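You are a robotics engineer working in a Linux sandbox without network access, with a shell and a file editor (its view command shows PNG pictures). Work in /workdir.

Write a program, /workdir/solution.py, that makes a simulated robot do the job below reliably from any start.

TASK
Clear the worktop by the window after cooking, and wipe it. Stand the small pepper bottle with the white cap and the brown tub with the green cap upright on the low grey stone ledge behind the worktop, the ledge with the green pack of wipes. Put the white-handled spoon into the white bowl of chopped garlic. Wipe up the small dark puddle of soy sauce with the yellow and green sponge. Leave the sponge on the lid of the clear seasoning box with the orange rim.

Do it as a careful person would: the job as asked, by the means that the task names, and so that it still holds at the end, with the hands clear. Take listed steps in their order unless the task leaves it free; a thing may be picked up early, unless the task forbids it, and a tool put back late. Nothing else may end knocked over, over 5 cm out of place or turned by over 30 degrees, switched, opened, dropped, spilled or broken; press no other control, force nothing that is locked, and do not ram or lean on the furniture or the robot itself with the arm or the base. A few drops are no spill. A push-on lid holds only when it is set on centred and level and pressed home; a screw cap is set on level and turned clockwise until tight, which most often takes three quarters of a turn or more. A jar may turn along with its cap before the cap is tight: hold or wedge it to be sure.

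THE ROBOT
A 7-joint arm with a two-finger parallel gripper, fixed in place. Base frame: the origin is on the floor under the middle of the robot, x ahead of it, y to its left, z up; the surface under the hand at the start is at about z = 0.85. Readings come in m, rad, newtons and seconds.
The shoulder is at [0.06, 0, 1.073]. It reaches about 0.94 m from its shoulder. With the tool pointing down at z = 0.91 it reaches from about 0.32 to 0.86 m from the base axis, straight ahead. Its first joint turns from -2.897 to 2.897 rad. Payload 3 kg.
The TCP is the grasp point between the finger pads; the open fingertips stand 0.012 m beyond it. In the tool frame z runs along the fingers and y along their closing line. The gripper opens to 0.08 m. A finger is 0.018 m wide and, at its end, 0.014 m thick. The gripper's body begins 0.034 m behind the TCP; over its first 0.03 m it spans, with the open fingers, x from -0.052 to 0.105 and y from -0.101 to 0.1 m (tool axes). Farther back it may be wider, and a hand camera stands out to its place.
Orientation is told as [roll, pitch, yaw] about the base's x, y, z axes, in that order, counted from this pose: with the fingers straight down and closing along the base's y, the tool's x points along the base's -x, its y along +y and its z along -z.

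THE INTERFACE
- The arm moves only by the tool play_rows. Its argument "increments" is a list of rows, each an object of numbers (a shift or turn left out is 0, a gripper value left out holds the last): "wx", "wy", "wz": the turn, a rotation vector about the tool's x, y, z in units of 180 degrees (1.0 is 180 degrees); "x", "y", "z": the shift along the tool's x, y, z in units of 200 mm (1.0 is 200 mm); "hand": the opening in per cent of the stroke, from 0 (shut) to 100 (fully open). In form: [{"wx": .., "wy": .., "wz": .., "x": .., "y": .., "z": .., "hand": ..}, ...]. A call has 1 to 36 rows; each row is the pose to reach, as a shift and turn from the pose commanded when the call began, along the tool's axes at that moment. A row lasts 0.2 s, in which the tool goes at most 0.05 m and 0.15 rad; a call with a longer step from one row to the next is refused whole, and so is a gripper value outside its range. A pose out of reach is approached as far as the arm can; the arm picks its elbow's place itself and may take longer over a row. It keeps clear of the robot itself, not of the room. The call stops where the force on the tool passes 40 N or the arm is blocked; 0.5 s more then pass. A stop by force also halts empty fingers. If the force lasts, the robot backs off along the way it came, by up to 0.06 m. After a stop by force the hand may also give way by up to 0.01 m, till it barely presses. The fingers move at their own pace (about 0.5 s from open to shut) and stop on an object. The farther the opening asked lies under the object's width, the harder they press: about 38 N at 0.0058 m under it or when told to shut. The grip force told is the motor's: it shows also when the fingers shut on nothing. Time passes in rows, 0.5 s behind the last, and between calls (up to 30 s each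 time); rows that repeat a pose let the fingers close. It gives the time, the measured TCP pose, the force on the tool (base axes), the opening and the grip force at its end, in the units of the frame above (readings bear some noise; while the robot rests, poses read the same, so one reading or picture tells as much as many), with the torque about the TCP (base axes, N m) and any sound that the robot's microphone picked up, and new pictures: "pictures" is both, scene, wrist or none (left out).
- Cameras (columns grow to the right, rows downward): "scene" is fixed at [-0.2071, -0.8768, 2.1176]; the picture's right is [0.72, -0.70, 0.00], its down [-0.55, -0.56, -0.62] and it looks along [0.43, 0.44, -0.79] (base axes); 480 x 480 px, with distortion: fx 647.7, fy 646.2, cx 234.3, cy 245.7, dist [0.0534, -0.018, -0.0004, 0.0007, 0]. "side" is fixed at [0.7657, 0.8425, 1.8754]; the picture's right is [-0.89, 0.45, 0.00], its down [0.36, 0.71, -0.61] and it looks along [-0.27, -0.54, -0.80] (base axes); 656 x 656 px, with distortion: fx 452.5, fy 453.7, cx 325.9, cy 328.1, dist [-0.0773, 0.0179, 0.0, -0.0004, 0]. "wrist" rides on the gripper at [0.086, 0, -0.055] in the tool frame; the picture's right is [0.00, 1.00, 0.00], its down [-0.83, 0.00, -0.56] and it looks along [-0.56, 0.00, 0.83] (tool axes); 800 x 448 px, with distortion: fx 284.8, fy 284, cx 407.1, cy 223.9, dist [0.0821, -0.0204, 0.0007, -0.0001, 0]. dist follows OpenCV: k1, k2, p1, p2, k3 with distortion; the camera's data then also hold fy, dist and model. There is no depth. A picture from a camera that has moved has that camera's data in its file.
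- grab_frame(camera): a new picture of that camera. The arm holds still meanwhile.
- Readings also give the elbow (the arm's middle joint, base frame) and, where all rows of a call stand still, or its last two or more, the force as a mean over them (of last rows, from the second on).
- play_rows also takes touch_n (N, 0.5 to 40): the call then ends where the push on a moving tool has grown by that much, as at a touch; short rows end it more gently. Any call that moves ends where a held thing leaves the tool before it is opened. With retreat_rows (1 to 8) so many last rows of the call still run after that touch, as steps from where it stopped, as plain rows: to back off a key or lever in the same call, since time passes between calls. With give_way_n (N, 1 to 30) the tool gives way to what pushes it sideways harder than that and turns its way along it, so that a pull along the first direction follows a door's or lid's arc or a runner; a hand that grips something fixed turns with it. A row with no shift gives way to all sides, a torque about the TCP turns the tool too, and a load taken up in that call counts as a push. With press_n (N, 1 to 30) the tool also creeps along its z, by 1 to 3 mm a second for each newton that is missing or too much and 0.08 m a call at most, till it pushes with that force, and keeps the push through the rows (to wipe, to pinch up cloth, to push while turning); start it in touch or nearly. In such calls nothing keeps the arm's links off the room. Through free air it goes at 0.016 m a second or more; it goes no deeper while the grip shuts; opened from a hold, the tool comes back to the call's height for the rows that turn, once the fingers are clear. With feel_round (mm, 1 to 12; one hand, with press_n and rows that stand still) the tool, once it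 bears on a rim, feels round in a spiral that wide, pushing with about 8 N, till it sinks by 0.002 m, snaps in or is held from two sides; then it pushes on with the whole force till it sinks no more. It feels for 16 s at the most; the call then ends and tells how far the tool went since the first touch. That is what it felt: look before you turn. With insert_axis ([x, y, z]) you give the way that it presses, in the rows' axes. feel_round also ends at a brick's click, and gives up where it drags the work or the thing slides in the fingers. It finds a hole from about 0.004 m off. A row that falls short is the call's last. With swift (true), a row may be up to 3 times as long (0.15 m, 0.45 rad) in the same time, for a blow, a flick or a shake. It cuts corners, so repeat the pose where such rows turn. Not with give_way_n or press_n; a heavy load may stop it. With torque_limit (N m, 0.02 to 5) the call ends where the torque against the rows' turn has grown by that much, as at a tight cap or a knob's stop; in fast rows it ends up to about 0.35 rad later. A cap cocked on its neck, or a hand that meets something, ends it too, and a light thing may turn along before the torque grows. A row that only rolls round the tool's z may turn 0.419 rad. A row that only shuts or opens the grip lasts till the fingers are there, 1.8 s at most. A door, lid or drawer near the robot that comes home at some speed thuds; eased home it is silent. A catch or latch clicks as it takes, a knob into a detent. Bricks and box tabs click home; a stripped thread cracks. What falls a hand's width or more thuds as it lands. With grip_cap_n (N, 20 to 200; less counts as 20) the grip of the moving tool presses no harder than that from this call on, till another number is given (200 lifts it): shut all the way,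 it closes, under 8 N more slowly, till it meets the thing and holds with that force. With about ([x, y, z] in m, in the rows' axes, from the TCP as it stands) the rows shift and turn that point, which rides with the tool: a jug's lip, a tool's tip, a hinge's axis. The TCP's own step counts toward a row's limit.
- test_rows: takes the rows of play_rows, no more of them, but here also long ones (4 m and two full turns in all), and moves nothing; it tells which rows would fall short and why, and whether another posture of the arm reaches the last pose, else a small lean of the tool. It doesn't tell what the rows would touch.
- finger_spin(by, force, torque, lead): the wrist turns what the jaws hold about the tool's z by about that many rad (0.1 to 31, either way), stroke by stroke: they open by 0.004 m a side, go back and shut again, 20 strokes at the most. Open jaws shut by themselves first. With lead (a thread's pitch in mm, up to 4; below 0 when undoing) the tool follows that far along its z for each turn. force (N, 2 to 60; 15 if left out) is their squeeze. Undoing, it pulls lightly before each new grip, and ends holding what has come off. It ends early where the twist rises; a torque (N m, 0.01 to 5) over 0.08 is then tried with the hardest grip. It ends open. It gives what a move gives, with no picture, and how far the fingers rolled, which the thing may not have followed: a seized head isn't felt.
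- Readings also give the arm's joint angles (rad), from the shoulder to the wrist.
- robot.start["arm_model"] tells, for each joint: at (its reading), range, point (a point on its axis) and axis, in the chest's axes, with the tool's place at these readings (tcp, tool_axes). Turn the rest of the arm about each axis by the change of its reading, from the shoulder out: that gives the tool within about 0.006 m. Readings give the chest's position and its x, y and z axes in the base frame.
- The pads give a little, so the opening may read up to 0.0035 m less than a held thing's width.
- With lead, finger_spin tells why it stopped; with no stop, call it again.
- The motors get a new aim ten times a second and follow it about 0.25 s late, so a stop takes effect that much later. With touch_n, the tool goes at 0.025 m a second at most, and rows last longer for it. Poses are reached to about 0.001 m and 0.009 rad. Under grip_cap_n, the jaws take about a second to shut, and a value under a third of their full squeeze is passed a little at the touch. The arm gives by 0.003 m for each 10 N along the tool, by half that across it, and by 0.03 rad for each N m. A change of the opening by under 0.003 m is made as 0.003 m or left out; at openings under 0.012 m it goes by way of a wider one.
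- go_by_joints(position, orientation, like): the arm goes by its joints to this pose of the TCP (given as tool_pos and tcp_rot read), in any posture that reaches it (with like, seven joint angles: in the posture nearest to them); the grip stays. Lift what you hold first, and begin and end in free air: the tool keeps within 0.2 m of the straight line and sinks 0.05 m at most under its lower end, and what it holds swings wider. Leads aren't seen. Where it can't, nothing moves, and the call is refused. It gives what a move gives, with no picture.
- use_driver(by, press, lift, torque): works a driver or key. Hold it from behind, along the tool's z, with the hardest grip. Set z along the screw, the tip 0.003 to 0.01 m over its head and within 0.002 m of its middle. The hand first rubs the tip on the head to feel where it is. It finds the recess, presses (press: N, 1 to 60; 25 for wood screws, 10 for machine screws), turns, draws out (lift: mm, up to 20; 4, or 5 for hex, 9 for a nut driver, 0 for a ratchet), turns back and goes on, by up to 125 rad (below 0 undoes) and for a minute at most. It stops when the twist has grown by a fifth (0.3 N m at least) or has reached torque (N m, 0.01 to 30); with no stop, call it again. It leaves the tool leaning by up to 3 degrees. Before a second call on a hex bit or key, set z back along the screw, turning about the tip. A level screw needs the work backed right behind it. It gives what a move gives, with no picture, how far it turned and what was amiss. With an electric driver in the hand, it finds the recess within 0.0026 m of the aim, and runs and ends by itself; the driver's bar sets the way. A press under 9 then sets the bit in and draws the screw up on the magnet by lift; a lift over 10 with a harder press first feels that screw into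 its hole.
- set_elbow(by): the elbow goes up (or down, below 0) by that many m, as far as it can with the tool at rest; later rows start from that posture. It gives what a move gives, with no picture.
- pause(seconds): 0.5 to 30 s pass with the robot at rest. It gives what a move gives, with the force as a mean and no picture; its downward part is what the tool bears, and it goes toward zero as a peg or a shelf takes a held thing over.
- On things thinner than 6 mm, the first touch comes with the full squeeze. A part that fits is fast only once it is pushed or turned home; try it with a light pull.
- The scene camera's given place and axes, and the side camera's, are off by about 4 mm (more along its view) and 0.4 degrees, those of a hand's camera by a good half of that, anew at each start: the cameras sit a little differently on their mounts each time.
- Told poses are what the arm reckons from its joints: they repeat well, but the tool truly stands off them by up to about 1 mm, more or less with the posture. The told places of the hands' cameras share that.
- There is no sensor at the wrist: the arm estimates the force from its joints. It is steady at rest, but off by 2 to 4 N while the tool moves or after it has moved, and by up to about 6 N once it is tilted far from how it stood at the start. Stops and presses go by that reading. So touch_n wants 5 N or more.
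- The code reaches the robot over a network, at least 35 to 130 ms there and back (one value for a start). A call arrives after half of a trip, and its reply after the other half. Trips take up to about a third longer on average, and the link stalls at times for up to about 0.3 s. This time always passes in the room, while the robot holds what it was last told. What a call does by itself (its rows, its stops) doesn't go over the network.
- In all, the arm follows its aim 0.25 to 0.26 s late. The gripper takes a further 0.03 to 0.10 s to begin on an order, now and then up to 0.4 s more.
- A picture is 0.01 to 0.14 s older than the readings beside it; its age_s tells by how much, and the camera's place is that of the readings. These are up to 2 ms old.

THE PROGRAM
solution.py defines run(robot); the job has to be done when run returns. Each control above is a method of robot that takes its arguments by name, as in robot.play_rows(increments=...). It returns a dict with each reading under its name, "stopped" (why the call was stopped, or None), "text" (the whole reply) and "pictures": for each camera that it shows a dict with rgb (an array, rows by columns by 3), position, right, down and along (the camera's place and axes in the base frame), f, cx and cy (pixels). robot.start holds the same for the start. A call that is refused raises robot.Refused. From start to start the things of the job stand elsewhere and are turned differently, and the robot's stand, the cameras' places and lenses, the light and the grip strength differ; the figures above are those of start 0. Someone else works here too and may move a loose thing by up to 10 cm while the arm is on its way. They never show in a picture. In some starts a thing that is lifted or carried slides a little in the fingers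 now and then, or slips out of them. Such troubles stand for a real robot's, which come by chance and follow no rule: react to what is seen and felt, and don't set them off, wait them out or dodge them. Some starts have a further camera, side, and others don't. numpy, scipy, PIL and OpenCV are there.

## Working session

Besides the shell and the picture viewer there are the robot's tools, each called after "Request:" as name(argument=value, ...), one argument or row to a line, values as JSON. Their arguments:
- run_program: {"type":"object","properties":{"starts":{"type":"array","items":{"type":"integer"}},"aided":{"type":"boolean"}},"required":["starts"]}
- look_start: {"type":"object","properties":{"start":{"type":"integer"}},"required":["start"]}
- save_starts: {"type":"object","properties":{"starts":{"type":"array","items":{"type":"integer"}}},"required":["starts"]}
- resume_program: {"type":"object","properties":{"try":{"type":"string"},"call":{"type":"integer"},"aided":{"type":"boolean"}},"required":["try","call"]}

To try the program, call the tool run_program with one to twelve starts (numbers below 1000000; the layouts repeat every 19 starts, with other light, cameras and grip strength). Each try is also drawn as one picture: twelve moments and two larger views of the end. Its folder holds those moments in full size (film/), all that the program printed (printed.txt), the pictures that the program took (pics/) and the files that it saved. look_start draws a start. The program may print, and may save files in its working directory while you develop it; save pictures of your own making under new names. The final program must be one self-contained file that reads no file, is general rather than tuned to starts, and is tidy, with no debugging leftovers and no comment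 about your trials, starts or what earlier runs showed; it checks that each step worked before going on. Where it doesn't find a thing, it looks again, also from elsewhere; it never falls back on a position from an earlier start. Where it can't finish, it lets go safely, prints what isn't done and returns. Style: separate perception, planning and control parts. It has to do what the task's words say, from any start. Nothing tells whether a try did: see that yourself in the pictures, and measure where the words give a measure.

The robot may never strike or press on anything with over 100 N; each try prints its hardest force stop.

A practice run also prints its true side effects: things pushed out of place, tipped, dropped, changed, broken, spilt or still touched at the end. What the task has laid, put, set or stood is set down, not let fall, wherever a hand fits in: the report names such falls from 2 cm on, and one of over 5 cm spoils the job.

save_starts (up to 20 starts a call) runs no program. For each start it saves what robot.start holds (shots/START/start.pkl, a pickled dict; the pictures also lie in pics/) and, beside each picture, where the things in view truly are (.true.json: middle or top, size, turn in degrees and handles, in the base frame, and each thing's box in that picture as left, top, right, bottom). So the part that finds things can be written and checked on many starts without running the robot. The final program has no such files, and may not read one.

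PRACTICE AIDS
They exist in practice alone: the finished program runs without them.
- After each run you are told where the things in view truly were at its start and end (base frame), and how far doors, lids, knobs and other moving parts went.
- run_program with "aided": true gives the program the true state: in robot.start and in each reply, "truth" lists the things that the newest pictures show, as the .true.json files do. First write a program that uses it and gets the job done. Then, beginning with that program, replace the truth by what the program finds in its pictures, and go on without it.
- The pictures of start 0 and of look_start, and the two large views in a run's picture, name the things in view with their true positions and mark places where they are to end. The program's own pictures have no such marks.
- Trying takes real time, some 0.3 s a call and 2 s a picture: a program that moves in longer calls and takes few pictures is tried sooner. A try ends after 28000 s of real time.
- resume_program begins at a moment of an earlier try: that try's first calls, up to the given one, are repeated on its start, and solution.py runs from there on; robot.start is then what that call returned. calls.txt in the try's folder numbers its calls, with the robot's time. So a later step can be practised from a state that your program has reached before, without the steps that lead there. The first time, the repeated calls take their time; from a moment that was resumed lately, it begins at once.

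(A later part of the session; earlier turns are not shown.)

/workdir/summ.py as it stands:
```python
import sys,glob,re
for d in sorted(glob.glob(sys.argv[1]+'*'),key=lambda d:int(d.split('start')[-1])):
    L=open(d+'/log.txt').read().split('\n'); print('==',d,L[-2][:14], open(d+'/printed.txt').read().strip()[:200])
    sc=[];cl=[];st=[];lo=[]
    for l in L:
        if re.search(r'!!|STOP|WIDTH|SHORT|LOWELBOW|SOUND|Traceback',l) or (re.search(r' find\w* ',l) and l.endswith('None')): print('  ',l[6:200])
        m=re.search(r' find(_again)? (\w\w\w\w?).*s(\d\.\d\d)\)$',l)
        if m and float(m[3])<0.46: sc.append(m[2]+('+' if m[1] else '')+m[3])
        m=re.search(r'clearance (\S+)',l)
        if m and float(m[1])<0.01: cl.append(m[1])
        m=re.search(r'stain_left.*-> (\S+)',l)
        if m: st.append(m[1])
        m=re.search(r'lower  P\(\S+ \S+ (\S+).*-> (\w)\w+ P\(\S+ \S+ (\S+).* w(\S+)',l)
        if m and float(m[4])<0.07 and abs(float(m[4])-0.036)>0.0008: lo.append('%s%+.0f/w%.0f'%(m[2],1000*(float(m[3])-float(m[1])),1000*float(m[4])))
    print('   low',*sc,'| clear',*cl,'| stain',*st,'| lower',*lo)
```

```bash
cd /workdir && python summ.py runs/013 | cut -c1-200 | awk '!s[substr($0,12,50)]++ || /==|low/' | head -60; grep "  q \|unwind" runs/013_start48/log.txt | cut -c7-150 | sed -n '1,8p;50,110p'
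```

```text
== runs/013_start48  1048 t 333.3  All done.
   t 188.7    unwind [-0.59 -0.97 -0.27  2.59 -0.22  1.5  -0.06] [-0.59 -0.97 -0.27  2.59 -0.22  1.5  -0.06] 0.0s 0.0000  SHORT
   t 216.7   SHORT P(0.289 -0.155 0.861 y61 p0 tw0.9) P(0.290 -0.155 0.882 y62 p0 tw0.9)
   t 216.7   SHORT out of reach, approached as far as the arm can: row 8 (row 8: the arm would meet the robot's body; short by 0.005 m and 0.0 rad)
   t 233.2    unwind [-0.17 -0.98 -0.3   2.59 -0.25  1.51  0.33] [-0.17 -0.98 -0.3   2.59 -0.25  1.51  0.33] 0.0s 0.0000  SHORT
   t 302.1   LOWELBOW [-0.1221, 0.271, 1.082]
   t 305.7   LOWELBOW [-0.1271, 0.2671, 1.051]
   t 308.2   LOWELBOW [-0.1251, 0.269, 1.0761]
   t 317.4    unwind [-1.76 -1.09  1.34  1.44  1.1   1.83 -0.54] [ 0.74  0.25 -0.4   1.52  0.1   1.4  -0.03] 4.8s 0.0010  SHORT
   low pack0.45 seas+0.38 | clear | stain 0.034 | lower T+11/w45 T+11/w54 F+0/w14 F+21/w39 T+4/w39 T+11/w39 T+9/w38
== runs/013_start50   926 t 284.8  All done.
   low seas+0.38 | clear | stain 0.030 | lower T+12/w46 T+11/w54 F+0/w14 T+13/w39 T+11/w39
== runs/013_start54   962 t 304.8  All done.
   t  27.4    unwind [ 2.25 -0.75 -0.35  2.17 -0.24  1.68  0.46] [ 2.25 -0.75 -0.35  2.17 -0.24  1.68  0.46] 0.0s 0.0000  SHORT
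   low bowl+0.42 seas+0.35 | clear | stain 0.062 0.045 | lower T+12/w54 T+13/w54 F+1/w14 T+12/w39 T+10/w39 T+8/w39
== runs/013_start55  1149 t 358.1  Not done: stand the tub on the ledge (a move was refused: row 1 steps farther than a row can; nothing moved).
Not done: put the spoon into the bowl (a move was refused: row 1 steps farther than a row 
   t 238.4   STOP stopped in row 10: the held thing left the tool; the commanded pose is now the measured one P(0.554 0.045 1.029 y107 p0 tw1.0)
   t 340.1    unwind [-1.89 -0.88  2.17  0.74  0.7   1.75 -0.15] [-0.23  0.39  0.99  1.45  0.15  1.54  0.19] 5.2s 0.1615 the arm was blocked (hand on something outside); the commanded pose is now t
   t 340.1   STOP the arm was blocked (hand on something outside); the commanded pose is now the measured one P(0.528 0.397 1.201 y32 p9 tw-0.9)
   t 341.4   SHORT P(0.149 0.709 1.201 y75 p0 tw-0.9) P(0.528 0.398 1.201 y32 p9 tw-0.9)
   t 345.8   SHORT P(0.473 0.308 1.201 y33 p0 tw-0.8) P(0.528 0.398 1.201 y32 p9 tw-0.9)
   t 345.8   SHORT P(0.427 0.268 1.201 y26 p0 tw-0.9) P(0.528 0.398 1.201 y32 p9 tw-0.9)
   t 351.5   SHORT P(0.281 0.440 1.201 y57 p0 tw-0.9) P(0.528 0.398 1.201 y32 p9 tw-0.9)
   t 351.5   SHORT P(0.214 0.427 1.201 y57 p0 tw-1.0) P(0.528 0.398 1.201 y32 p9 tw-0.9)
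   low seas0.42 pack0.45 bowl+0.32 seas+0.38 | clear 0.002 | stain 0.019 | lower T+12/w45 T+12/w53 F+2/w14 T+12/w38 F+3/w39 T+12/w38 T+10/w38
== runs/013_start56   766 t 277.8  All done.
   t   7.8    unwind [ 2.26 -0.75 -0.35  2.18 -0.24  1.68  0.47] [ 2.26 -0.75 -0.35  2.18 -0.24  1.68  0.47] 0.0s 0.0000  SHORT
   low pack0.43 bowl+0.37 seas+0.38 | clear | stain 0.033 | lower T+12/w45 T+13/w54 F+1/w14 T+12/w39 T+9/w39
== runs/013_start57   751 t 281.9  All done.
   t  27.4    unwind [ 2.31 -0.77 -0.38  2.18 -0.26  1.68  0.49] [ 2.31 -0.77 -0.38  2.18 -0.26  1.68  0.49] 0.0s 0.0000  SHORT
   low pack0.45 seas+0.38 | clear | stain 0.030 | lower T+12/w53 T+11/w54 F+0/w14
t   1.2       q [-0.   -0.78 -0.04  2.28 -0.03  1.65 -0.03] P(0.359 -0.022 1.259 y-0 p0 tw-0.7) elb1.35
t   5.0       q [-0.52 -0.88 -0.43  2.22 -0.33  1.74  0.24] P(0.149 -0.294 1.271 y-63 p-0 tw-0.6) elb1.33
t   7.2    unwind [-0.52 -0.88 -0.43  2.22 -0.33  1.74  0.24] [-1.29 -0.76  0.    2.23  0.01  1.66 -0.18] 2.2s 0.0004  
t   8.6       q [-1.16 -0.65  0.13  2.16  0.07  1.63 -0.22] P(0.254 -0.282 1.270 y-48 p0 tw-0.6) elb1.37
t  10.0       q [-1.03 -0.85  0.19  2.27  0.14  1.71 -0.3 ] P(0.277 -0.181 1.270 y-34 p-0 tw-0.7) elb1.34
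t  11.6       q [-0.92 -0.76  0.33  2.19  0.23  1.68 -0.34] P(0.361 -0.120 1.271 y-18 p0 tw-0.7) elb1.35
t  13.1    unwind [-0.92 -0.76  0.33  2.19  0.23  1.68 -0.34] [-0.4  -0.7   0.01  2.2   0.    1.64 -0.07] 1.5s 0.0001  
t  14.6       q [-0.26 -0.85  0.1   2.28  0.08  1.71 -0.12] P(0.336 -0.020 1.271 y-3 p0 tw-0.8) elb1.34
t 145.9       q [ 0.92 -0.74 -0.15  2.49 -0.1   1.38  0.09] P(0.309 0.220 1.165 y43 p-0 tw-0.8) elb1.36
t 157.9       q [ 1.41 -0.7  -0.49  2.39 -0.31  1.4  -1.58] P(0.322 0.258 1.166 y153 p0 tw1.1) elb1.36
t 159.7    unwind [ 1.41 -0.7  -0.49  2.39 -0.31  1.4  -1.58] [ 0.78 -0.61  0.    2.4  -0.    1.35 -1.88] 1.8s 0.0007  
t 161.0       q [ 0.78 -0.5  -0.    2.7  -0.    0.95 -1.88] P(0.322 0.259 1.026 y152 p0 tw1.1) elb1.39
t 163.3       q [ 0.78 -0.4  -0.    2.75 -0.    0.8  -1.88] P(0.324 0.261 0.980 y152 p0 tw1.1) elb1.40
t 165.1       q [ 0.79 -0.33 -0.01  2.79  0.01  0.68 -1.89] P(0.324 0.262 0.947 y153 p-0 tw1.1) elb1.40
t 169.6       q [ 0.66 -0.77 -0.37  2.73 -0.28  1.16 -2.63] P(0.374 0.084 1.068 y180 p0 tw2.1) elb1.35
t 173.6       q [ 0.11 -0.6  -0.34  2.87 -0.45  0.84 -1.71] P(0.388 -0.082 0.986 y105 p9 tw1.3) elb1.38
t 176.8       q [ 0.1  -0.46 -0.37  2.92 -0.5   0.65 -1.67] P(0.387 -0.083 0.936 y105 p9 tw1.3) elb1.39
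t 179.2       q [ 0.1  -0.55 -0.35  2.89 -0.48  0.76 -1.69] P(0.387 -0.083 0.965 y105 p9 tw1.3) elb1.38
t 180.6       q [ 0.13 -0.73 -0.31  2.77 -0.4   1.05 -1.75] P(0.387 -0.083 1.051 y105 p8 tw1.3) elb1.36
t 186.1       q [-0.58 -0.92 -0.02  2.59 -0.02  1.47  0.08] P(0.286 -0.159 1.166 y-38 p0 tw-0.8) elb1.33
t 187.4       q [-0.62 -0.83 -0.12  2.54 -0.09  1.42 -0.03] P(0.276 -0.217 1.166 y-38 p-0 tw-0.7) elb1.35
t 188.7       q [-0.59 -0.97 -0.27  2.59 -0.22  1.5  -0.06] P(0.212 -0.231 1.166 y-38 p-0 tw-0.5) elb1.32
t 188.7    unwind [-0.59 -0.97 -0.27  2.59 -0.22  1.5  -0.06] [-0.59 -0.97 -0.27  2.59 -0.22  1.5  -0.06] 0.0s 0.0000  SHORT
t 191.9       q [-0.58 -0.3  -0.41  2.12 -0.12  1.31  0.09] P(0.295 -0.411 1.166 y-60 p0 tw-0.8) elb1.40
t 193.4    unwind [-0.58 -0.3  -0.41  2.12 -0.12  1.31  0.09] [-1.01 -0.27 -0.03  2.12 -0.01  1.3  -0.  ] 1.5s 0.0007  
t 194.6       q [-1.04 -0.13 -0.1   1.97 -0.01  1.31 -0.09] P(0.275 -0.474 1.166 y-60 p0 tw-0.7) elb1.40
t 195.8       q [-1.07 -0.25 -0.16  2.1  -0.04  1.29 -0.18] P(0.210 -0.459 1.165 y-60 p-0 tw-0.6) elb1.40
t 201.2       q [-0.93 -0.2  -0.2   2.04 -0.04  1.29 -0.96] P(0.264 -0.458 1.166 y-9 p0 tw0.2) elb1.40
t 202.7       q [-0.91  0.   -0.24  2.36  0.    0.79 -1.  ] P(0.264 -0.456 0.967 y-9 p0 tw0.2) elb1.39
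t 205.4       q [-0.9   0.1  -0.24  2.39  0.03  0.66 -1.02] P(0.266 -0.458 0.921 y-8 p0 tw0.2) elb1.38
t 207.9       q [-0.99  0.2  -0.15  2.39  0.06  0.55 -1.05] P(0.265 -0.458 0.874 y-8 p-0 tw0.2) elb1.37
t 214.6       q [ 0.13 -0.79 -0.98  3.03 -0.9   0.86 -1.07] P(0.289 -0.155 0.907 y62 p0 tw0.9) elb1.33
t 216.7       q [ 0.2  -0.7  -1.1   3.03 -1.    0.75 -1.01] P(0.290 -0.155 0.882 y62 p0 tw0.9) elb1.34
t 220.5       q [ 0.7  -0.42 -1.86  2.35 -0.61  0.76 -0.57] P(0.264 -0.459 0.912 y-9 p-0 tw0.2) elb1.35
t 223.8       q [ 0.83 -0.5  -2.02  2.35 -0.73  0.7  -0.5 ] P(0.265 -0.458 0.872 y-9 p0 tw0.2) elb1.33
t 226.3       q [ 0.74 -0.45 -1.91  2.35 -0.64  0.75 -0.55] P(0.265 -0.458 0.901 y-9 p0 tw0.2) elb1.35
t 227.4       q [ 0.36 -0.38 -1.48  2.31 -0.48  0.92 -0.65] P(0.265 -0.458 0.989 y-9 p0 tw0.2) elb1.37
t 230.7       q [ 0.14 -0.49 -1.08  2.02 -0.44  1.38 -0.66] P(0.264 -0.457 1.165 y-9 p-0 tw0.2) elb1.37
t 233.2       q [-0.17 -0.98 -0.3   2.59 -0.25  1.51  0.33] P(0.284 -0.160 1.164 y-38 p0 tw-0.8) elb1.31
t 233.2    unwind [-0.17 -0.98 -0.3   2.59 -0.25  1.51  0.33] [-0.17 -0.98 -0.3   2.59 -0.25  1.51  0.33] 0.0s 0.0000  SHORT
t 234.6       q [-0.2  -0.91 -0.41  2.52 -0.32  1.49  0.23] P(0.276 -0.217 1.165 y-38 p0 tw-0.7) elb1.33
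t 236.3    unwind [-0.2  -0.91 -0.41  2.52 -0.32  1.49  0.23] [-0.79 -0.82  0.    2.54  0.    1.42 -0.12] 1.7s 0.0007  
t 237.9       q [-1.13 -0.93  0.09  2.6   0.08  1.47 -0.42] P(0.211 -0.232 1.165 y-38 p-0 tw-0.5) elb1.33
t 241.1       q [-1.26 -0.27  0.19  2.12  0.05  1.29 -0.04] P(0.296 -0.412 1.165 y-60 p0 tw-0.8) elb1.40
t 242.3       q [-1.29 -0.13  0.13  1.97  0.02  1.3  -0.11] P(0.275 -0.474 1.166 y-60 p0 tw-0.7) elb1.40
t 243.5       q [-1.32 -0.24  0.05  2.1   0.01  1.28 -0.23] P(0.209 -0.461 1.165 y-60 p-0 tw-0.6) elb1.40
t 248.9       q [-1.17 -0.18  0.01  2.03  0.    1.29 -1.  ] P(0.264 -0.460 1.166 y-9 p0 tw0.2) elb1.40
t 250.6       q [-1.13  0.01 -0.02  2.36 -0.    0.78 -1.  ] P(0.264 -0.457 0.966 y-9 p0 tw0.2) elb1.39
t 252.8       q [-1.12  0.1  -0.03  2.37  0.01  0.68 -1.02] P(0.265 -0.461 0.922 y-8 p-0 tw0.2) elb1.38
t 255.5       q [-1.22  0.21  0.06  2.39 -0.02  0.54 -0.98] P(0.265 -0.461 0.873 y-8 p-0 tw0.2) elb1.36
t 262.9       q [-1.31 -0.79  0.98  3.03  0.9   0.85 -2.26] P(0.290 -0.155 0.907 y61 p0 tw0.9) elb1.33
t 265.7       q [-1.4  -0.62  1.12  3.03  1.    0.68 -2.31] P(0.290 -0.155 0.872 y61 p-0 tw0.9) elb1.35
t 290.6       q [-1.28 -0.5   0.96  3.05  0.84  0.56 -2.21] P(0.290 -0.154 0.868 y61 p-0 tw0.9) elb1.37
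t 293.0       q [-1.37 -1.08  0.68  2.88  0.61  1.29 -2.28] P(0.276 -0.173 1.029 y62 p0 tw1.0) elb1.28
t 297.6       q [-0.94 -1.46  0.98  2.51  1.01  1.8  -0.93] P(0.374 0.172 1.081 y30 p-0 tw-0.8) elb1.16
t 302.1       q [-0.74 -1.64  1.18  2.58  1.27  1.84 -0.73] P(0.337 0.256 1.001 y30 p-0 tw-1.0) elb1.08
t 305.7       q [-0.71 -1.71  1.31  2.63  1.41  1.81 -0.72] P(0.338 0.256 0.952 y30 p-0 tw-1.0) elb1.05
t 308.2       q [-0.73 -1.65  1.23  2.6   1.32  1.81 -0.72] P(0.338 0.256 0.981 y30 p-0 tw-1.0) elb1.08
t 309.5       q [-0.79 -1.54  1.02  2.47  1.1   1.88 -0.73] P(0.337 0.255 1.070 y30 p0 tw-1.0) elb1.13
t 312.6       q [-1.76 -1.09  1.34  1.44  1.1   1.83 -0.54] P(0.645 0.242 1.165 y21 p0 tw-0.8) elb1.24
t 317.4    unwind [-1.76 -1.09  1.34  1.44  1.1   1.83 -0.54] [ 0.74  0.25 -0.4   1.52  0.1   1.4  -0.03] 4.8s 0.0010  SHORT
t 320.9       q [ 0.92  0.7  -0.14  0.8   0.09  1.65  0.02] P(0.541 0.551 1.165 y46 p0 tw-0.8) elb1.26
t 325.0       q [ 0.53 -0.81 -0.51  2.44 -0.37  1.45  0.35] P(0.400 -0.054 1.165 y-8 p0 tw-0.8) elb1.34
t 326.8    unwind [ 0.53 -0.81 -0.51  2.44 -0.37  1.45  0.35] [-0.15 -0.69 -0.    2.46 -0.    1.36 -0.02] 1.8s 0.0005  
t 329.5       q [ 0.27 -0.55  0.38  2.32  0.2   1.34 -0.09] P(0.357 0.267 1.166 y37 p0 tw-0.9) elb1.38
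t 331.2    unwind [ 0.27 -0.55  0.38  2.32  0.2   1.34 -0.09] [ 0.7  -0.5   0.02  2.33  0.01  1.32  0.08] 1.7s 0.0007  
t 333.3       q [ 0.7  -0.5   0.02  2.33  0.01  1.32  0.08] P(0.358 0.266 1.166 y36 p0 tw-0.9) elb1.39
```

```bash
cd /workdir && grep -n -m1 -B14 -A4 "refused" runs/013_start55/log.txt | cut -c12-200
```

```text
 342.5       q [-0.23  0.39  0.99  1.45  0.15  1.54  0.19] P(0.528 0.398 1.201 y32 p9 tw-0.9) elb1.35
 343.6 grip  0.080 -> None P(0.528 0.398 1.201 y32 p9 tw-0.9) w0.0799 g0.0 F [-0.5  0.4  0.8] elb1.35
 343.6       q [-0.23  0.39  0.99  1.45  0.15  1.54  0.19] P(0.528 0.398 1.201 y32 p9 tw-0.9) elb1.35
 343.6 let_go  -> None P(0.528 0.398 1.201 y32 p9 tw-0.9) w0.0799 g0.0 F [-0.5  0.4  0.8] elb1.35
 343.6   SHORT P(0.149 0.709 1.201 y75 p0 tw-0.9) P(0.528 0.398 1.201 y32 p9 tw-0.9)
 343.6       q [-0.23  0.39  0.99  1.45  0.15  1.54  0.19] P(0.528 0.398 1.201 y32 p9 tw-0.9) elb1.35
 344.6 grip  0.080 -> None P(0.528 0.398 1.201 y32 p9 tw-0.9) w0.0799 g0.1 F [-0.4  0.6  1. ] elb1.35
 344.6       q [-0.23  0.39  0.99  1.45  0.15  1.54  0.19] P(0.528 0.398 1.201 y32 p9 tw-0.9) elb1.35
 344.6 let_go  -> None P(0.528 0.398 1.201 y32 p9 tw-0.9) w0.0799 g0.1 F [-0.4  0.6  1. ] elb1.35
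 344.6   SHORT P(0.149 0.709 1.201 y75 p0 tw-0.9) P(0.528 0.398 1.201 y32 p9 tw-0.9)
 344.6       q [-0.23  0.39  0.99  1.45  0.15  1.54  0.19] P(0.528 0.398 1.201 y32 p9 tw-0.9) elb1.35
 345.8 grip  0.080 -> None P(0.528 0.398 1.201 y32 p9 tw-0.9) w0.0799 g0.0 F [-0.5  0.4  0.8] elb1.35
 345.8       q [-0.23  0.39  0.99  1.45  0.15  1.54  0.19] P(0.528 0.398 1.201 y32 p9 tw-0.9) elb1.35
 345.8 let_go  -> None P(0.528 0.398 1.201 y32 p9 tw-0.9) w0.0799 g0.0 F [-0.5  0.4  0.8] elb1.35
 345.8 attempt  <lambda> -> a move was refused: row 1 steps farther than a row can; nothing moved P(0.528 0.398 1.201 y32 p9 tw-0.9) w0.0799 g0.0 F [-0.5  0.4  0.8] elb1.35
 345.8   SHORT P(0.473 0.308 1.201 y33 p0 tw-0.8) P(0.528 0.398 1.201 y32 p9 tw-0.9)
 345.8       q [-0.23  0.39  0.99  1.45  0.15  1.54  0.19] P(0.528 0.398 1.201 y32 p9 tw-0.9) elb1.35
 345.8   SHORT P(0.427 0.268 1.201 y26 p0 tw-0.9) P(0.528 0.398 1.201 y32 p9 tw-0.9)
 345.8       q [-0.23  0.39  0.99  1.45  0.15  1.54  0.19] P(0.528 0.398 1.201 y32 p9 tw-0.9) elb1.35
```

```bash
cd /workdir && awk 'substr($0,8,6)+0>=225 && substr($0,8,6)+0<=341' runs/013_start55/log.txt | grep "  q \|unwind\|STOP" | cut -c8-150
```

```text
 236.1       q [-0.17  0.28  0.16  2.29 -0.08  0.58 -1.82] P(0.591 -0.003 0.869 y107 p-0 tw1.1) elb1.35
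 238.4   STOP stopped in row 10: the held thing left the tool; the commanded pose is now the measured one P(0.554 0.045 1.029 y107 p0 tw1.0)
 238.4       q [-0.13 -0.11  0.22  2.31  0.03  0.94 -1.79] P(0.554 0.045 1.029 y107 p0 tw1.0) elb1.40
 243.0       q [-0.14  0.33  0.13  2.07 -0.06  0.75 -0.23] P(0.648 -0.008 0.913 y15 p0 tw-0.5) elb1.35
 246.0       q [-0.13  0.41  0.12  2.08 -0.09  0.65 -0.2 ] P(0.648 -0.008 0.871 y14 p-0 tw-0.5) elb1.33
 249.4       q [-0.14  0.35  0.13  2.08 -0.06  0.72 -0.22] P(0.648 -0.008 0.898 y14 p0 tw-0.5) elb1.34
 250.6       q [-0.15  0.21  0.14  2.03 -0.03  0.91 -0.24] P(0.647 -0.007 0.988 y14 p-0 tw-0.5) elb1.36
 253.9       q [-0.14  0.08  0.13  1.73 -0.01  1.33 -0.26] P(0.647 -0.008 1.165 y14 p-0 tw-0.5) elb1.38
 255.8       q [-0.05 -0.33  0.22  2.17  0.07  1.29  0.06] P(0.511 0.091 1.165 y5 p-0 tw-0.9) elb1.40
 257.0       q [-0.1  -0.19  0.17  2.03  0.03  1.29 -0.02] P(0.562 0.044 1.166 y5 p-0 tw-0.8) elb1.40
 258.2       q [-0.13 -0.32  0.1   2.17  0.04  1.29 -0.13] P(0.519 -0.008 1.165 y5 p-0 tw-0.7) elb1.40
 261.2       q [-0.1   0.01  0.18  1.81 -0.01  1.33  0.1 ] P(0.624 0.042 1.164 y-1 p1 tw-0.9) elb1.39
 262.5       q [-0.14  0.15  0.14  1.64 -0.01  1.35  0.01] P(0.668 -0.008 1.166 y-1 p-0 tw-0.8) elb1.37
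 263.7       q [-0.19  0.    0.09  1.82 -0.    1.31 -0.09] P(0.623 -0.058 1.165 y-1 p-1 tw-0.7) elb1.39
 268.4       q [-0.14  0.09  0.14  1.71 -0.02  1.35 -0.26] P(0.651 -0.007 1.165 y14 p0 tw-0.5) elb1.38
 269.9       q [-0.13  0.25  0.13  2.03 -0.04  0.87 -0.24] P(0.651 -0.006 0.968 y14 p0 tw-0.5) elb1.36
 272.3       q [-0.13  0.31  0.12  2.06 -0.05  0.77 -0.23] P(0.649 -0.006 0.921 y14 p0 tw-0.5) elb1.35
 274.8       q [-0.15  0.4   0.14  2.08 -0.09  0.67 -0.21] P(0.649 -0.006 0.874 y15 p0 tw-0.5) elb1.33
 281.4       q [-0.38  0.21  0.37  2.28 -0.13  0.67 -1.78] P(0.592 -0.004 0.908 y107 p0 tw1.1) elb1.37
 284.2       q [-0.36  0.29  0.34  2.28 -0.18  0.59 -1.74] P(0.592 -0.005 0.873 y106 p0 tw1.1) elb1.35
 311.6       q [-0.35  0.3   0.34  2.29 -0.18  0.59 -1.75] P(0.590 -0.002 0.868 y107 p-0 tw1.1) elb1.35
 314.6       q [-0.29 -0.18  0.44  2.37  0.09  0.93 -1.77] P(0.531 0.075 1.028 y106 p0 tw0.9) elb1.40
 318.9       q [-0.16 -0.49  0.97  2.31  0.44  1.16 -0.49] P(0.341 0.367 1.081 y60 p0 tw-0.6) elb1.37
 323.7       q [-0.19 -0.44  1.26  2.4   0.52  0.96 -0.32] P(0.271 0.421 1.000 y60 p0 tw-0.8) elb1.37
 327.2       q [-0.33 -0.35  1.44  2.45  0.48  0.8  -0.29] P(0.270 0.421 0.953 y60 p-0 tw-0.8) elb1.37
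 329.8       q [-0.21 -0.4   1.3   2.42  0.5   0.89 -0.3 ] P(0.269 0.421 0.982 y60 p-0 tw-0.8) elb1.37
 330.9       q [-0.08 -0.52  1.08  2.3   0.5   1.15 -0.33] P(0.270 0.420 1.070 y60 p-0 tw-0.8) elb1.37
 334.9       q [-1.89 -0.88  2.17  0.74  0.7   1.75 -0.15] P(0.540 0.554 1.164 y46 p0 tw-0.8) elb1.24
 340.1    unwind [-1.89 -0.88  2.17  0.74  0.7   1.75 -0.15] [-0.23  0.39  0.99  1.45  0.15  1.54  0.19] 5.2s 0.1615 the arm was blocked (hand 
 340.1   STOP the arm was blocked (hand on something outside); the commanded pose is now the measured one P(0.528 0.397 1.201 y32 p9 tw-0.9)
 340.1       q [-0.23  0.39  0.99  1.45  0.15  1.54  0.19] P(0.528 0.397 1.201 y32 p9 tw-0.9) elb1.35
 340.1   STOP the arm was blocked (hand on something outside); the commanded pose is now the measured one P(0.528 0.397 1.201 y32 p9 tw-0.9)
 340.1       q [-0.23  0.39  0.99  1.45  0.15  1.54  0.19] P(0.528 0.397 1.201 y32 p9 tw-0.9) elb1.35
```

```bash
cd /workdir && ls && wc -l parts/* && cat build.sh && cat parts/p0_head.py parts/p5_plan.py
```

```text
__pycache__
aided1.py
armlib.py
build.sh
clean.py
dev.py
dv.py
geo.py
inhand.py
mont.py
parts
pics
probe.py
runs
shots
solution.py
st1.py
start0
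summ.py
t1.py
t10.py
t11.py
t12.py
t13.py
t14.py
t2.py
t3.py
t4.py
t5.py
t6.py
t7.py
t8.py
t9.py
trace.py
v
   59 parts/p0_head.py
   72 parts/p1_view.py
  166 parts/p2_match.py
   64 parts/p3_spoon.py
  123 parts/p4_scene.py
  354 parts/p5_plan.py
  355 parts/p6_control.py
 1193 total
#!/bin/bash
cd /workdir
cat parts/p*.py > clean.py
if [ "$1" = dev ]; then cat clean.py trace.py > solution.py; else cp clean.py solution.py; fi
python -m py_compile solution.py && wc -l clean.py
"""Clear the worktop by the window and wipe it.

The file has three parts. Perception finds things in pictures by their shape, size and colour and
measures the clutter round them by stereo. Planning chooses grasps, places and strokes that keep the
hand clear. Control moves the arm, and checks every step by grip, force and a new picture.
Lengths are in metres and angles in radians, in the robot's base frame.
"""
from contextlib import suppress
from dataclasses import dataclass, replace
from itertools import takewhile

import cv2
import numpy as np
from scipy import ndimage
from scipy.sparse.csgraph import connected_components
from scipy.spatial import cKDTree
from scipy.spatial.transform import Rotation

WORKTOP = 0.85
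LEDGE = WORKTOP + 0.035
LID = WORKTOP + 0.082
TALLEST = WORKTOP + 0.28
STEREO_NOISE = 0.008
STEREO_FRINGE = 0.028
CLEAN = 0.055
EVERYWHERE = (np.array([0.1, 0.0]), 0.85)
UP = np.array([0.0, 0.0, 1.0])


def heading(yaw):
    return np.array([np.cos(yaw), np.sin(yaw)])


def bearing(xy):
    return float(np.arctan2(xy[1], xy[0]))


def wrap(angle, period=2 * np.pi):
    return (angle + period / 2) % period - period / 2


def turned(points, yaw):
    c, s = np.cos(yaw), np.sin(yaw)
    return np.asarray(points) @ np.array([[c, s], [-s, c]])


def at_height(xy, z):
    xy = np.asarray(xy, float)[..., :2]
    return np.concatenate([xy, np.broadcast_to(z, xy.shape[:-1])[..., None]], -1)


def ramp(value, zero, one):
    """Goes from 0 to 1 as the value goes from zero to one."""
    return np.clip((value - zero) / (one - zero), 0.0, 1.0)


def tool_axes(yaw, pitch=0.0, roll=0.0):
    return Rotation.from_euler("xyz", [roll, pitch, yaw]).as_matrix() @ np.diag([-1.0, 1.0, -1.0])


class Scene:
    """What is known of the kitchen: the things of the job as solids, and all else as points."""

    def __init__(self):
        self.things = {}
        self.last_seen = {}
        self.clutter = np.zeros((0, 3))
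        self.ledge = None
        self.puddle = None

    def solid(self, shape):
        return self.things[shape].place(np.concatenate([shape.body * share for share in (1, 0.75, 0.5, 0.25)]))

    def note(self, shape, sighting):
        self.things[shape] = sighting
        self.last_seen[shape] = sighting.place(shape.body.mean(axis=0))[:2]
        self.add_clutter(np.zeros((0, 3)))

    def add_clutter(self, points):
        self.clutter = np.vstack([self.clutter, points])
        for shape in self.things:
            solid = self.solid(shape)
            beside = cKDTree(solid[:, :2]).query(self.clutter[:, :2], distance_upper_bound=STEREO_FRINGE)[0]
            above = np.maximum(self.clutter[:, 2] - solid[:, 2].max(), 0)
            self.clutter = self.clutter[np.hypot(beside, above) > STEREO_FRINGE]

    def obstacles(self, near, reach, without=()):
        points = np.concatenate([self.clutter] + [self.solid(shape) for shape in self.things if shape not in without])
        return points[np.linalg.norm(points[:, :2] - near[:2], axis=1) < reach]

    def stands_on(self, shape, level):
        return abs(self.things[shape].point[2] - shape.height - level) < 0.012

    def is_on_ledge(self, shape):
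        return self.stands_on(shape, LEDGE) and (self.things[shape].xy - self.ledge.edge) @ heading(self.ledge.yaw) > 0.04

    def spoon_is_in_bowl(self):
        spoon, bowl = self.things[SPOON], self.things[BOWL]
        middle, scoop = spoon.place([[0.045, 0], SCOOP.mean(axis=0)]) - bowl.point
        return np.linalg.norm(middle[:2]) < 0.062 and np.linalg.norm(scoop[:2]) < 0.06 and scoop[2] < -0.005

    def sponge_is_on_lid(self):
        return self.stands_on(SPONGE, LID) and np.linalg.norm(self.things[SPONGE].xy - self.things[BOX].xy) < 0.03


# ========================================================================================== planning

CRUISE = TALLEST + 0.035   # the empty hand passes over everything at this height
NEAREST = 0.277            # to the shoulder's upright axis
SHOULDER = np.array([0.06, 0.0, 1.073])
WRIST_MIDDLE = 0.78        # the tool's yaw from the arm's bearing with the last joint in mid range
FULL_OPENING = 0.08
AMPLE = 0.025              # more room than this round the hand is no gain
SPOON_SLOPE = np.radians(19)
YAWS = np.arange(24) * np.pi / 12


class Setback(Exception):
    """A step cannot go on as planned."""


class Missing(Setback):
    """Something that a step needs is nowhere to be seen."""


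@dataclass(frozen=True)
class Pose:
    position: np.ndarray
    yaw: float
    pitch: float = 0.0

    @property
    def axes(self):
        return tool_axes(self.yaw, self.pitch)

    @property
    def swing(self):
        """The way that the arm points."""
        return bearing(self.position - SHOULDER)

    @property
    def twist(self):
        """How far the wrist is turned from the middle of its range."""
        return wrap(self.yaw - self.swing - WRIST_MIDDLE)

    def at(self, z):
        return replace(self, position=at_height(self.position, z))

    def raised(self, by):
        return self.at(self.position[2] + by)


@dataclass(frozen=True)
class Grip:
    """How a thing is held."""
    depth: float    # of the tool's point under the thing's top
    opening: float  # to come and go with
    closing: float
    widths: tuple   # the least and most that the fingers read while they hold it


GRIPS = {PEPPER: Grip(0.028, FULL_OPENING, 0.0, (0.03, 0.066)),
         TUB: Grip(0.028, FULL_OPENING, 0.0, (0.038, 0.06)),
         SPOON: Grip(-0.007, 0.036, 0.0, (0.006, 0.022)),
         SPONGE: Grip(0.009, FULL_OPENING, 0.037, (0.03, 0.066))}


@dataclass(frozen=True)
class Load:
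    """The thing in the hand."""
    shape: Shape
    taken: Sighting
    grasp: Pose

    @property
    def points(self):
        """Its top and bottom outlines in the tool's axes."""
        top = self.taken.place(self.shape.body)
        return (np.vstack([top, top - self.shape.height * UP]) - self.grasp.position) @ self.grasp.axes

    def block(self, slide=0.0):
        low, high = self.points.min(axis=0), self.points.max(axis=0)
        return low[0], high[0], low[1], high[1], high[2] + slide

    def sighting(self, pose):
        """Where it is with the hand at this pose."""
        turn = pose.axes @ self.grasp.axes.T
        tip = turn @ (self.taken.place([1.0, 0.0]) - self.taken.point)
        return Sighting(pose.position + turn @ (self.taken.point - self.grasp.position), bearing(tip), 0.0,
                        -np.arcsin(tip[2]))


def farthest(z):
    """How far from the shoulder's upright axis the tool gets at this height, pointing down."""
    wrist_height = z + 0.21 - SHOULDER[2]
    return np.sqrt(np.maximum(0.712 ** 2 - wrist_height ** 2, 0)) + 0.088


def radius_of(positions):
    return np.linalg.norm((positions - SHOULDER)[..., :2], axis=-1)


def spare_reach(positions):
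    """How far these positions lie inside the ring that the arm reaches."""
    radius = radius_of(positions)
    return np.minimum(radius - NEAREST, farthest(positions[..., 2]) - radius)


def within_reach(positions):
    """The positions, moved level to where the arm can get."""
    radius, z = radius_of(positions), positions[..., 2]
    scale = np.clip(radius, NEAREST, farthest(z)) / radius
    return at_height(SHOULDER + (positions - SHOULDER) * scale[..., None], z)


def is_reachable(pose):
    return spare_reach(pose.position) > 0


def hand_blocks(opening):
    """The body, camera mount, knuckles and fingers: the span in the tool's x and y, and the z at which each ends."""
    half = opening / 2
    return [(-0.034, 0.034, -0.101, 0.101, -0.034),
            (-0.052, 0.105, -0.03, 0.03, -0.034),
            (-0.012, 0.012, -half - 0.032, half + 0.032, -0.016),
            (-0.009, 0.009, -half - 0.015, half + 0.015, 0.012)]


def gaps(points, pose, blocks):
    """The distance of each point from the blocks and the way that they came; below 0 inside."""
    x, y, z = ((points - pose.position) @ pose.axes).T
    result = np.full(len(points), 1.0)
    for x_from, x_to, y_from, y_to, z_end in blocks:
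        beyond = np.stack([np.maximum(x_from - x, x - x_to), np.maximum(y_from - y, y - y_to), z - z_end])
        result = np.minimum(result, np.linalg.norm(np.maximum(beyond, 0), axis=0) + np.minimum(beyond.max(axis=0), 0))
    return result


def clearance(points, pose, blocks):
    return gaps(points, pose, blocks).min(initial=1.0)


def strain(pose):
    """What it costs, in terms of room, to bring the wrist or the reach near the end of its range."""
    return (0.001 * pose.twist ** 2 + 0.1 * max(0.0, abs(pose.twist) - 2.2)
            + 0.2 * max(0.0, 0.04 - spare_reach(pose.position)))


def merit(points, pose, blocks):
    return min(clearance(points, pose, blocks), AMPLE) - strain(pose)


def best_pose(poses, points, blocks, bonus=lambda pose: 0.0):
    pose = max(poses, key=lambda pose: merit(points, pose, blocks) + bonus(pose), default=None)
    if pose is None or clearance(points, pose, blocks) < -0.006:
        raise Setback("there is no room for the hand")
    return pose


def route(start, goal, step):
    """Poses one step apart on the straight way, bent where it would pass too near the robot or too far from it."""
    shares = np.linspace(0, 1, 200)
    line = start.position + np.outer(shares, goal.position - start.position)
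    line[1:] = within_reach(line[1:])
    turn = goal.swing + goal.twist - start.swing - start.twist
    tilt = goal.pitch - start.pitch
    effort = np.maximum(np.linalg.norm(np.diff(line, axis=0), axis=1) / step, np.hypot(turn, tilt) / 0.12 / 199)
    effort = np.r_[0, np.cumsum(effort + 1e-9)]
    stops = np.interp(np.linspace(0, effort[-1], int(np.ceil(effort[-1])) + 1)[1:], effort, shares)
    return [Pose(np.array([np.interp(share, shares, axis) for axis in line.T]),
                 start.yaw + share * turn, start.pitch + share * tilt) for share in stops]


def plan_carrying_height(scene, load, start, goal):
    """The lowest height at which the hand and its load pass clear of everything on the way."""
    blocks = hand_blocks(GRIPS[load.shape].widths[1]) + [load.block(slide=0.02)]
    z = max(start.position[2], goal.position[2], load.grasp.position[2] + 0.03)
    for pose in [start] + route(start.at(z), goal.at(z), 0.015):
        points = scene.obstacles(pose.position, 0.2)
        while clearance(points, pose.at(z), blocks) < 0.012 and z < CRUISE + 0.12:
            z += 0.01
    return z


def plan_sweep(again):
    """Viewpoints over all the worktop; a further sweep looks from other places and turned aside."""
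    radius, z, aside = ((0.33, 1.27, 0.0), (0.34, 1.29, 0.5), (0.33, 1.21, -0.5))[again % 3]
    return [Pose(at_height((radius + 0.05 * (k % 2)) * heading(yaw), z), yaw + aside)
            for k, yaw in enumerate(np.linspace(-1.1 - aside, 1.5 - aside, 11))]


def plan_scan(xy, wide):
    """Three viewpoints over a place; the wide ones stand higher and further back."""
    yaw = bearing(xy)
    back, z, aside = (0.11, 1.26, 0.07) if wide else (0.025, CRUISE, 0.05)
    return [Pose(within_reach(at_height(xy + turned(offset, yaw), z)), yaw)
            for offset in ((-back, aside), (0.045 - back, 0), (-back, -aside))]


def plan_glances(scene, shape, here):
    """Viewpoints from which a thing shows beside what the hand holds, the better ones first."""
    thing = scene.things[shape]
    poses = [Pose(at_height(thing.xy + turned((-0.01, aside), yaw), thing.point[2] + 0.15), yaw)
             for yaw in YAWS[::2] for aside in (-0.09, 0.09)]
    points, blocks = scene.obstacles(thing.xy, 0.3), hand_blocks(FULL_OPENING)
    ahead = heading(scene.ledge.yaw if scene.ledge else bearing(thing.xy))
    poses = [pose for pose in poses if is_reachable(pose) and abs((pose.position[:2] - thing.xy) @ ahead) < 0.045]
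    return sorted(poses, key=lambda pose: 0.004 * abs(wrap(pose.yaw - here.yaw)) - merit(points, pose, blocks)
                  + 0.03 * np.linalg.norm(pose.position - here.position))


def plan_grasp(scene, shape, yaw_now=None):
    thing, grip = scene.things[shape], GRIPS[shape]
    z = thing.point[2] - grip.depth
    if shape is SPOON:
        z = next((level + 0.0145 for level in (LID, LEDGE, WORKTOP) if -0.004 < thing.point[2] - level < 0.02), z)
    poses = [Pose(at_height(thing.xy, z), yaw) for yaw in (thing.yaw + np.array([0, np.pi]) if shape.period else YAWS)]
    points = scene.obstacles(thing.xy, 0.2, without=(shape, BOX) if z > LID and shape.period else (shape,))

    def bonus(pose):
        keeps_yaw = yaw_now is not None and abs(wrap(pose.yaw - yaw_now)) < 0.13
        sees_spoon = shape is SPOON and pose.yaw == thing.yaw
        return 0.003 * keeps_yaw + 0.005 * sees_spoon

    return best_pose(poses, points, hand_blocks(grip.opening), bonus)


def plan_ledge_spot(scene, shape, keep_free=()):
    """Where to stand a bottle: near, with room round it, and out of the way of the hand poses to keep free."""
    radius, grip = shape.body.max(), GRIPS[shape]
    offsets = np.array([(depth, aside) for depth in np.arange(0.075, 0.2, 0.02) for aside in np.arange(-0.28, 0.29, 0.02)])
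    spots = at_height(scene.ledge.edge + turned(offsets, scene.ledge.yaw), LEDGE + shape.height)
    points = scene.obstacles(scene.ledge.edge, 0.5, without=(shape,))
    points = points[points[:, 2] > LEDGE + 0.018]
    room = cKDTree(points[:, :2]).query(spots[:, :2])[0] - radius
    for pose in keep_free:
        room = np.minimum(room, gaps(spots, pose, hand_blocks(FULL_OPENING)) - radius + 0.02)
    usable = (room > 0.008) & (spare_reach(spots + 0.07 * UP) > 0)
    poses = [Pose(spot - grip.depth * UP, scene.ledge.yaw + turn)
             for spot in spots[usable] for turn in np.arange(-3, 4) * np.pi / 6]
    nearest = cKDTree(spots[:, :2])

    def bonus(pose):
        distance = np.linalg.norm(pose.position[:2] - scene.things[shape].xy)
        return min(room[nearest.query(pose.position[:2])[1]], 0.035) - 0.03 * distance

    return best_pose(poses, points[points[:, 2] > LEDGE + 0.04], hand_blocks(grip.opening), bonus)


def plan_later_work(scene, shape):
    """The hand poses still to come that a bottle on the ledge must not block."""
    poses = []
    with suppress(Setback):
        if SPOON in scene.things:
            poses.append(plan_grasp(scene, SPOON))
    with suppress(Setback):
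        if shape is PEPPER and TUB in scene.things and not scene.is_on_ledge(TUB):
            poses.append(plan_ledge_spot(scene, TUB, poses))
    return poses


def plan_spoon_in_bowl(scene, load):
    """The scoop goes down the far side of the bowl and the handle over the rim, pointing away from the puddle."""
    bowl = scene.things[BOWL]
    flip = wrap(load.grasp.yaw - load.taken.yaw)
    pitch = (SPOON_SLOPE - load.taken.pitch) * np.sign(np.cos(flip))
    poses = []
    for yaw in YAWS:
        pose = Pose(np.zeros(3), yaw + flip, pitch)
        tip = at_height(bowl.xy + 0.058 * heading(yaw), WORKTOP + 0.03)
        poses.append(replace(pose, position=tip - load.sighting(pose).place([SPOON_TIP, 0])))
    points = scene.obstacles(bowl.xy, 0.3, without=(BOWL,))
    tree = cKDTree(points)
    away = bearing((scene.puddle.xy if scene.puddle else 2 * bowl.xy) - bowl.xy)

    def bonus(pose):
        spoon = load.sighting(pose)
        return min(tree.query(spoon.place(HANDLE))[0].min(), 0.03) + 0.012 * np.cos(spoon.yaw - away)

    return best_pose(filter(is_reachable, poses), points, hand_blocks(GRIPS[SPOON].opening), bonus)


def plan_wipe(scene, load):
    """The corners of a path to and fro over the puddle, along the worktop, as long as there is room for."""
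    puddle, z = scene.puddle, WORKTOP + SPONGE.height - GRIPS[SPONGE].depth
    across = scene.ledge.yaw if scene.ledge else scene.things[BOX].yaw
    points, blocks = scene.obstacles(puddle.xy, 0.3), hand_blocks(0.045) + [load.block()]

    def pose_at(lane, along, yaw):
        return Pose(within_reach(at_height(puddle.xy + turned((lane, along), across), z)), yaw)

    def room(along, yaw):
        return min(clearance(points, pose_at(lane, along, yaw), blocks) for lane in (-0.01, 0.01))

    def free_length(sign, yaw):
        lengths = sign * np.arange(0.0, 0.075, 0.01)
        return ([0.0] + list(takewhile(lambda along: room(along, yaw) >= min(0.01, room(0, yaw)), lengths[1:])))[-1]

    yaw = max(across + YAWS, key=lambda yaw: min(room(0, yaw), 0.014) - strain(pose_at(0, 0, yaw))
              + 0.004 * abs(np.sin(yaw - across)) + 0.05 * (free_length(1, yaw) - free_length(-1, yaw)))
    far, near = sorted((free_length(1, yaw), free_length(-1, yaw)), key=abs, reverse=True)
    if abs(far - near) < 0.04 or clearance(points, pose_at(0, 0, yaw), blocks) < -0.006:
        raise Setback("there is no room to wipe")
    corners = [(0, far)] + 2 * [(0, near), (0.01, near), (0.01, far), (-0.01, far), (-0.01, near), (0, near), (0, far)]
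    return [pose_at(lane, along, yaw) for lane, along in corners]


def plan_sponge_on_lid(scene, yaw_now):
    box = scene.things[BOX]
    position = at_height(box.xy, LID + SPONGE.height - GRIPS[SPONGE].depth)
    return best_pose([Pose(position, yaw) for yaw in YAWS], scene.obstacles(box.xy, 0.2, without=(BOX,)),
                     hand_blocks(FULL_OPENING), lambda pose: -0.002 * abs(wrap(pose.yaw - yaw_now)))
```

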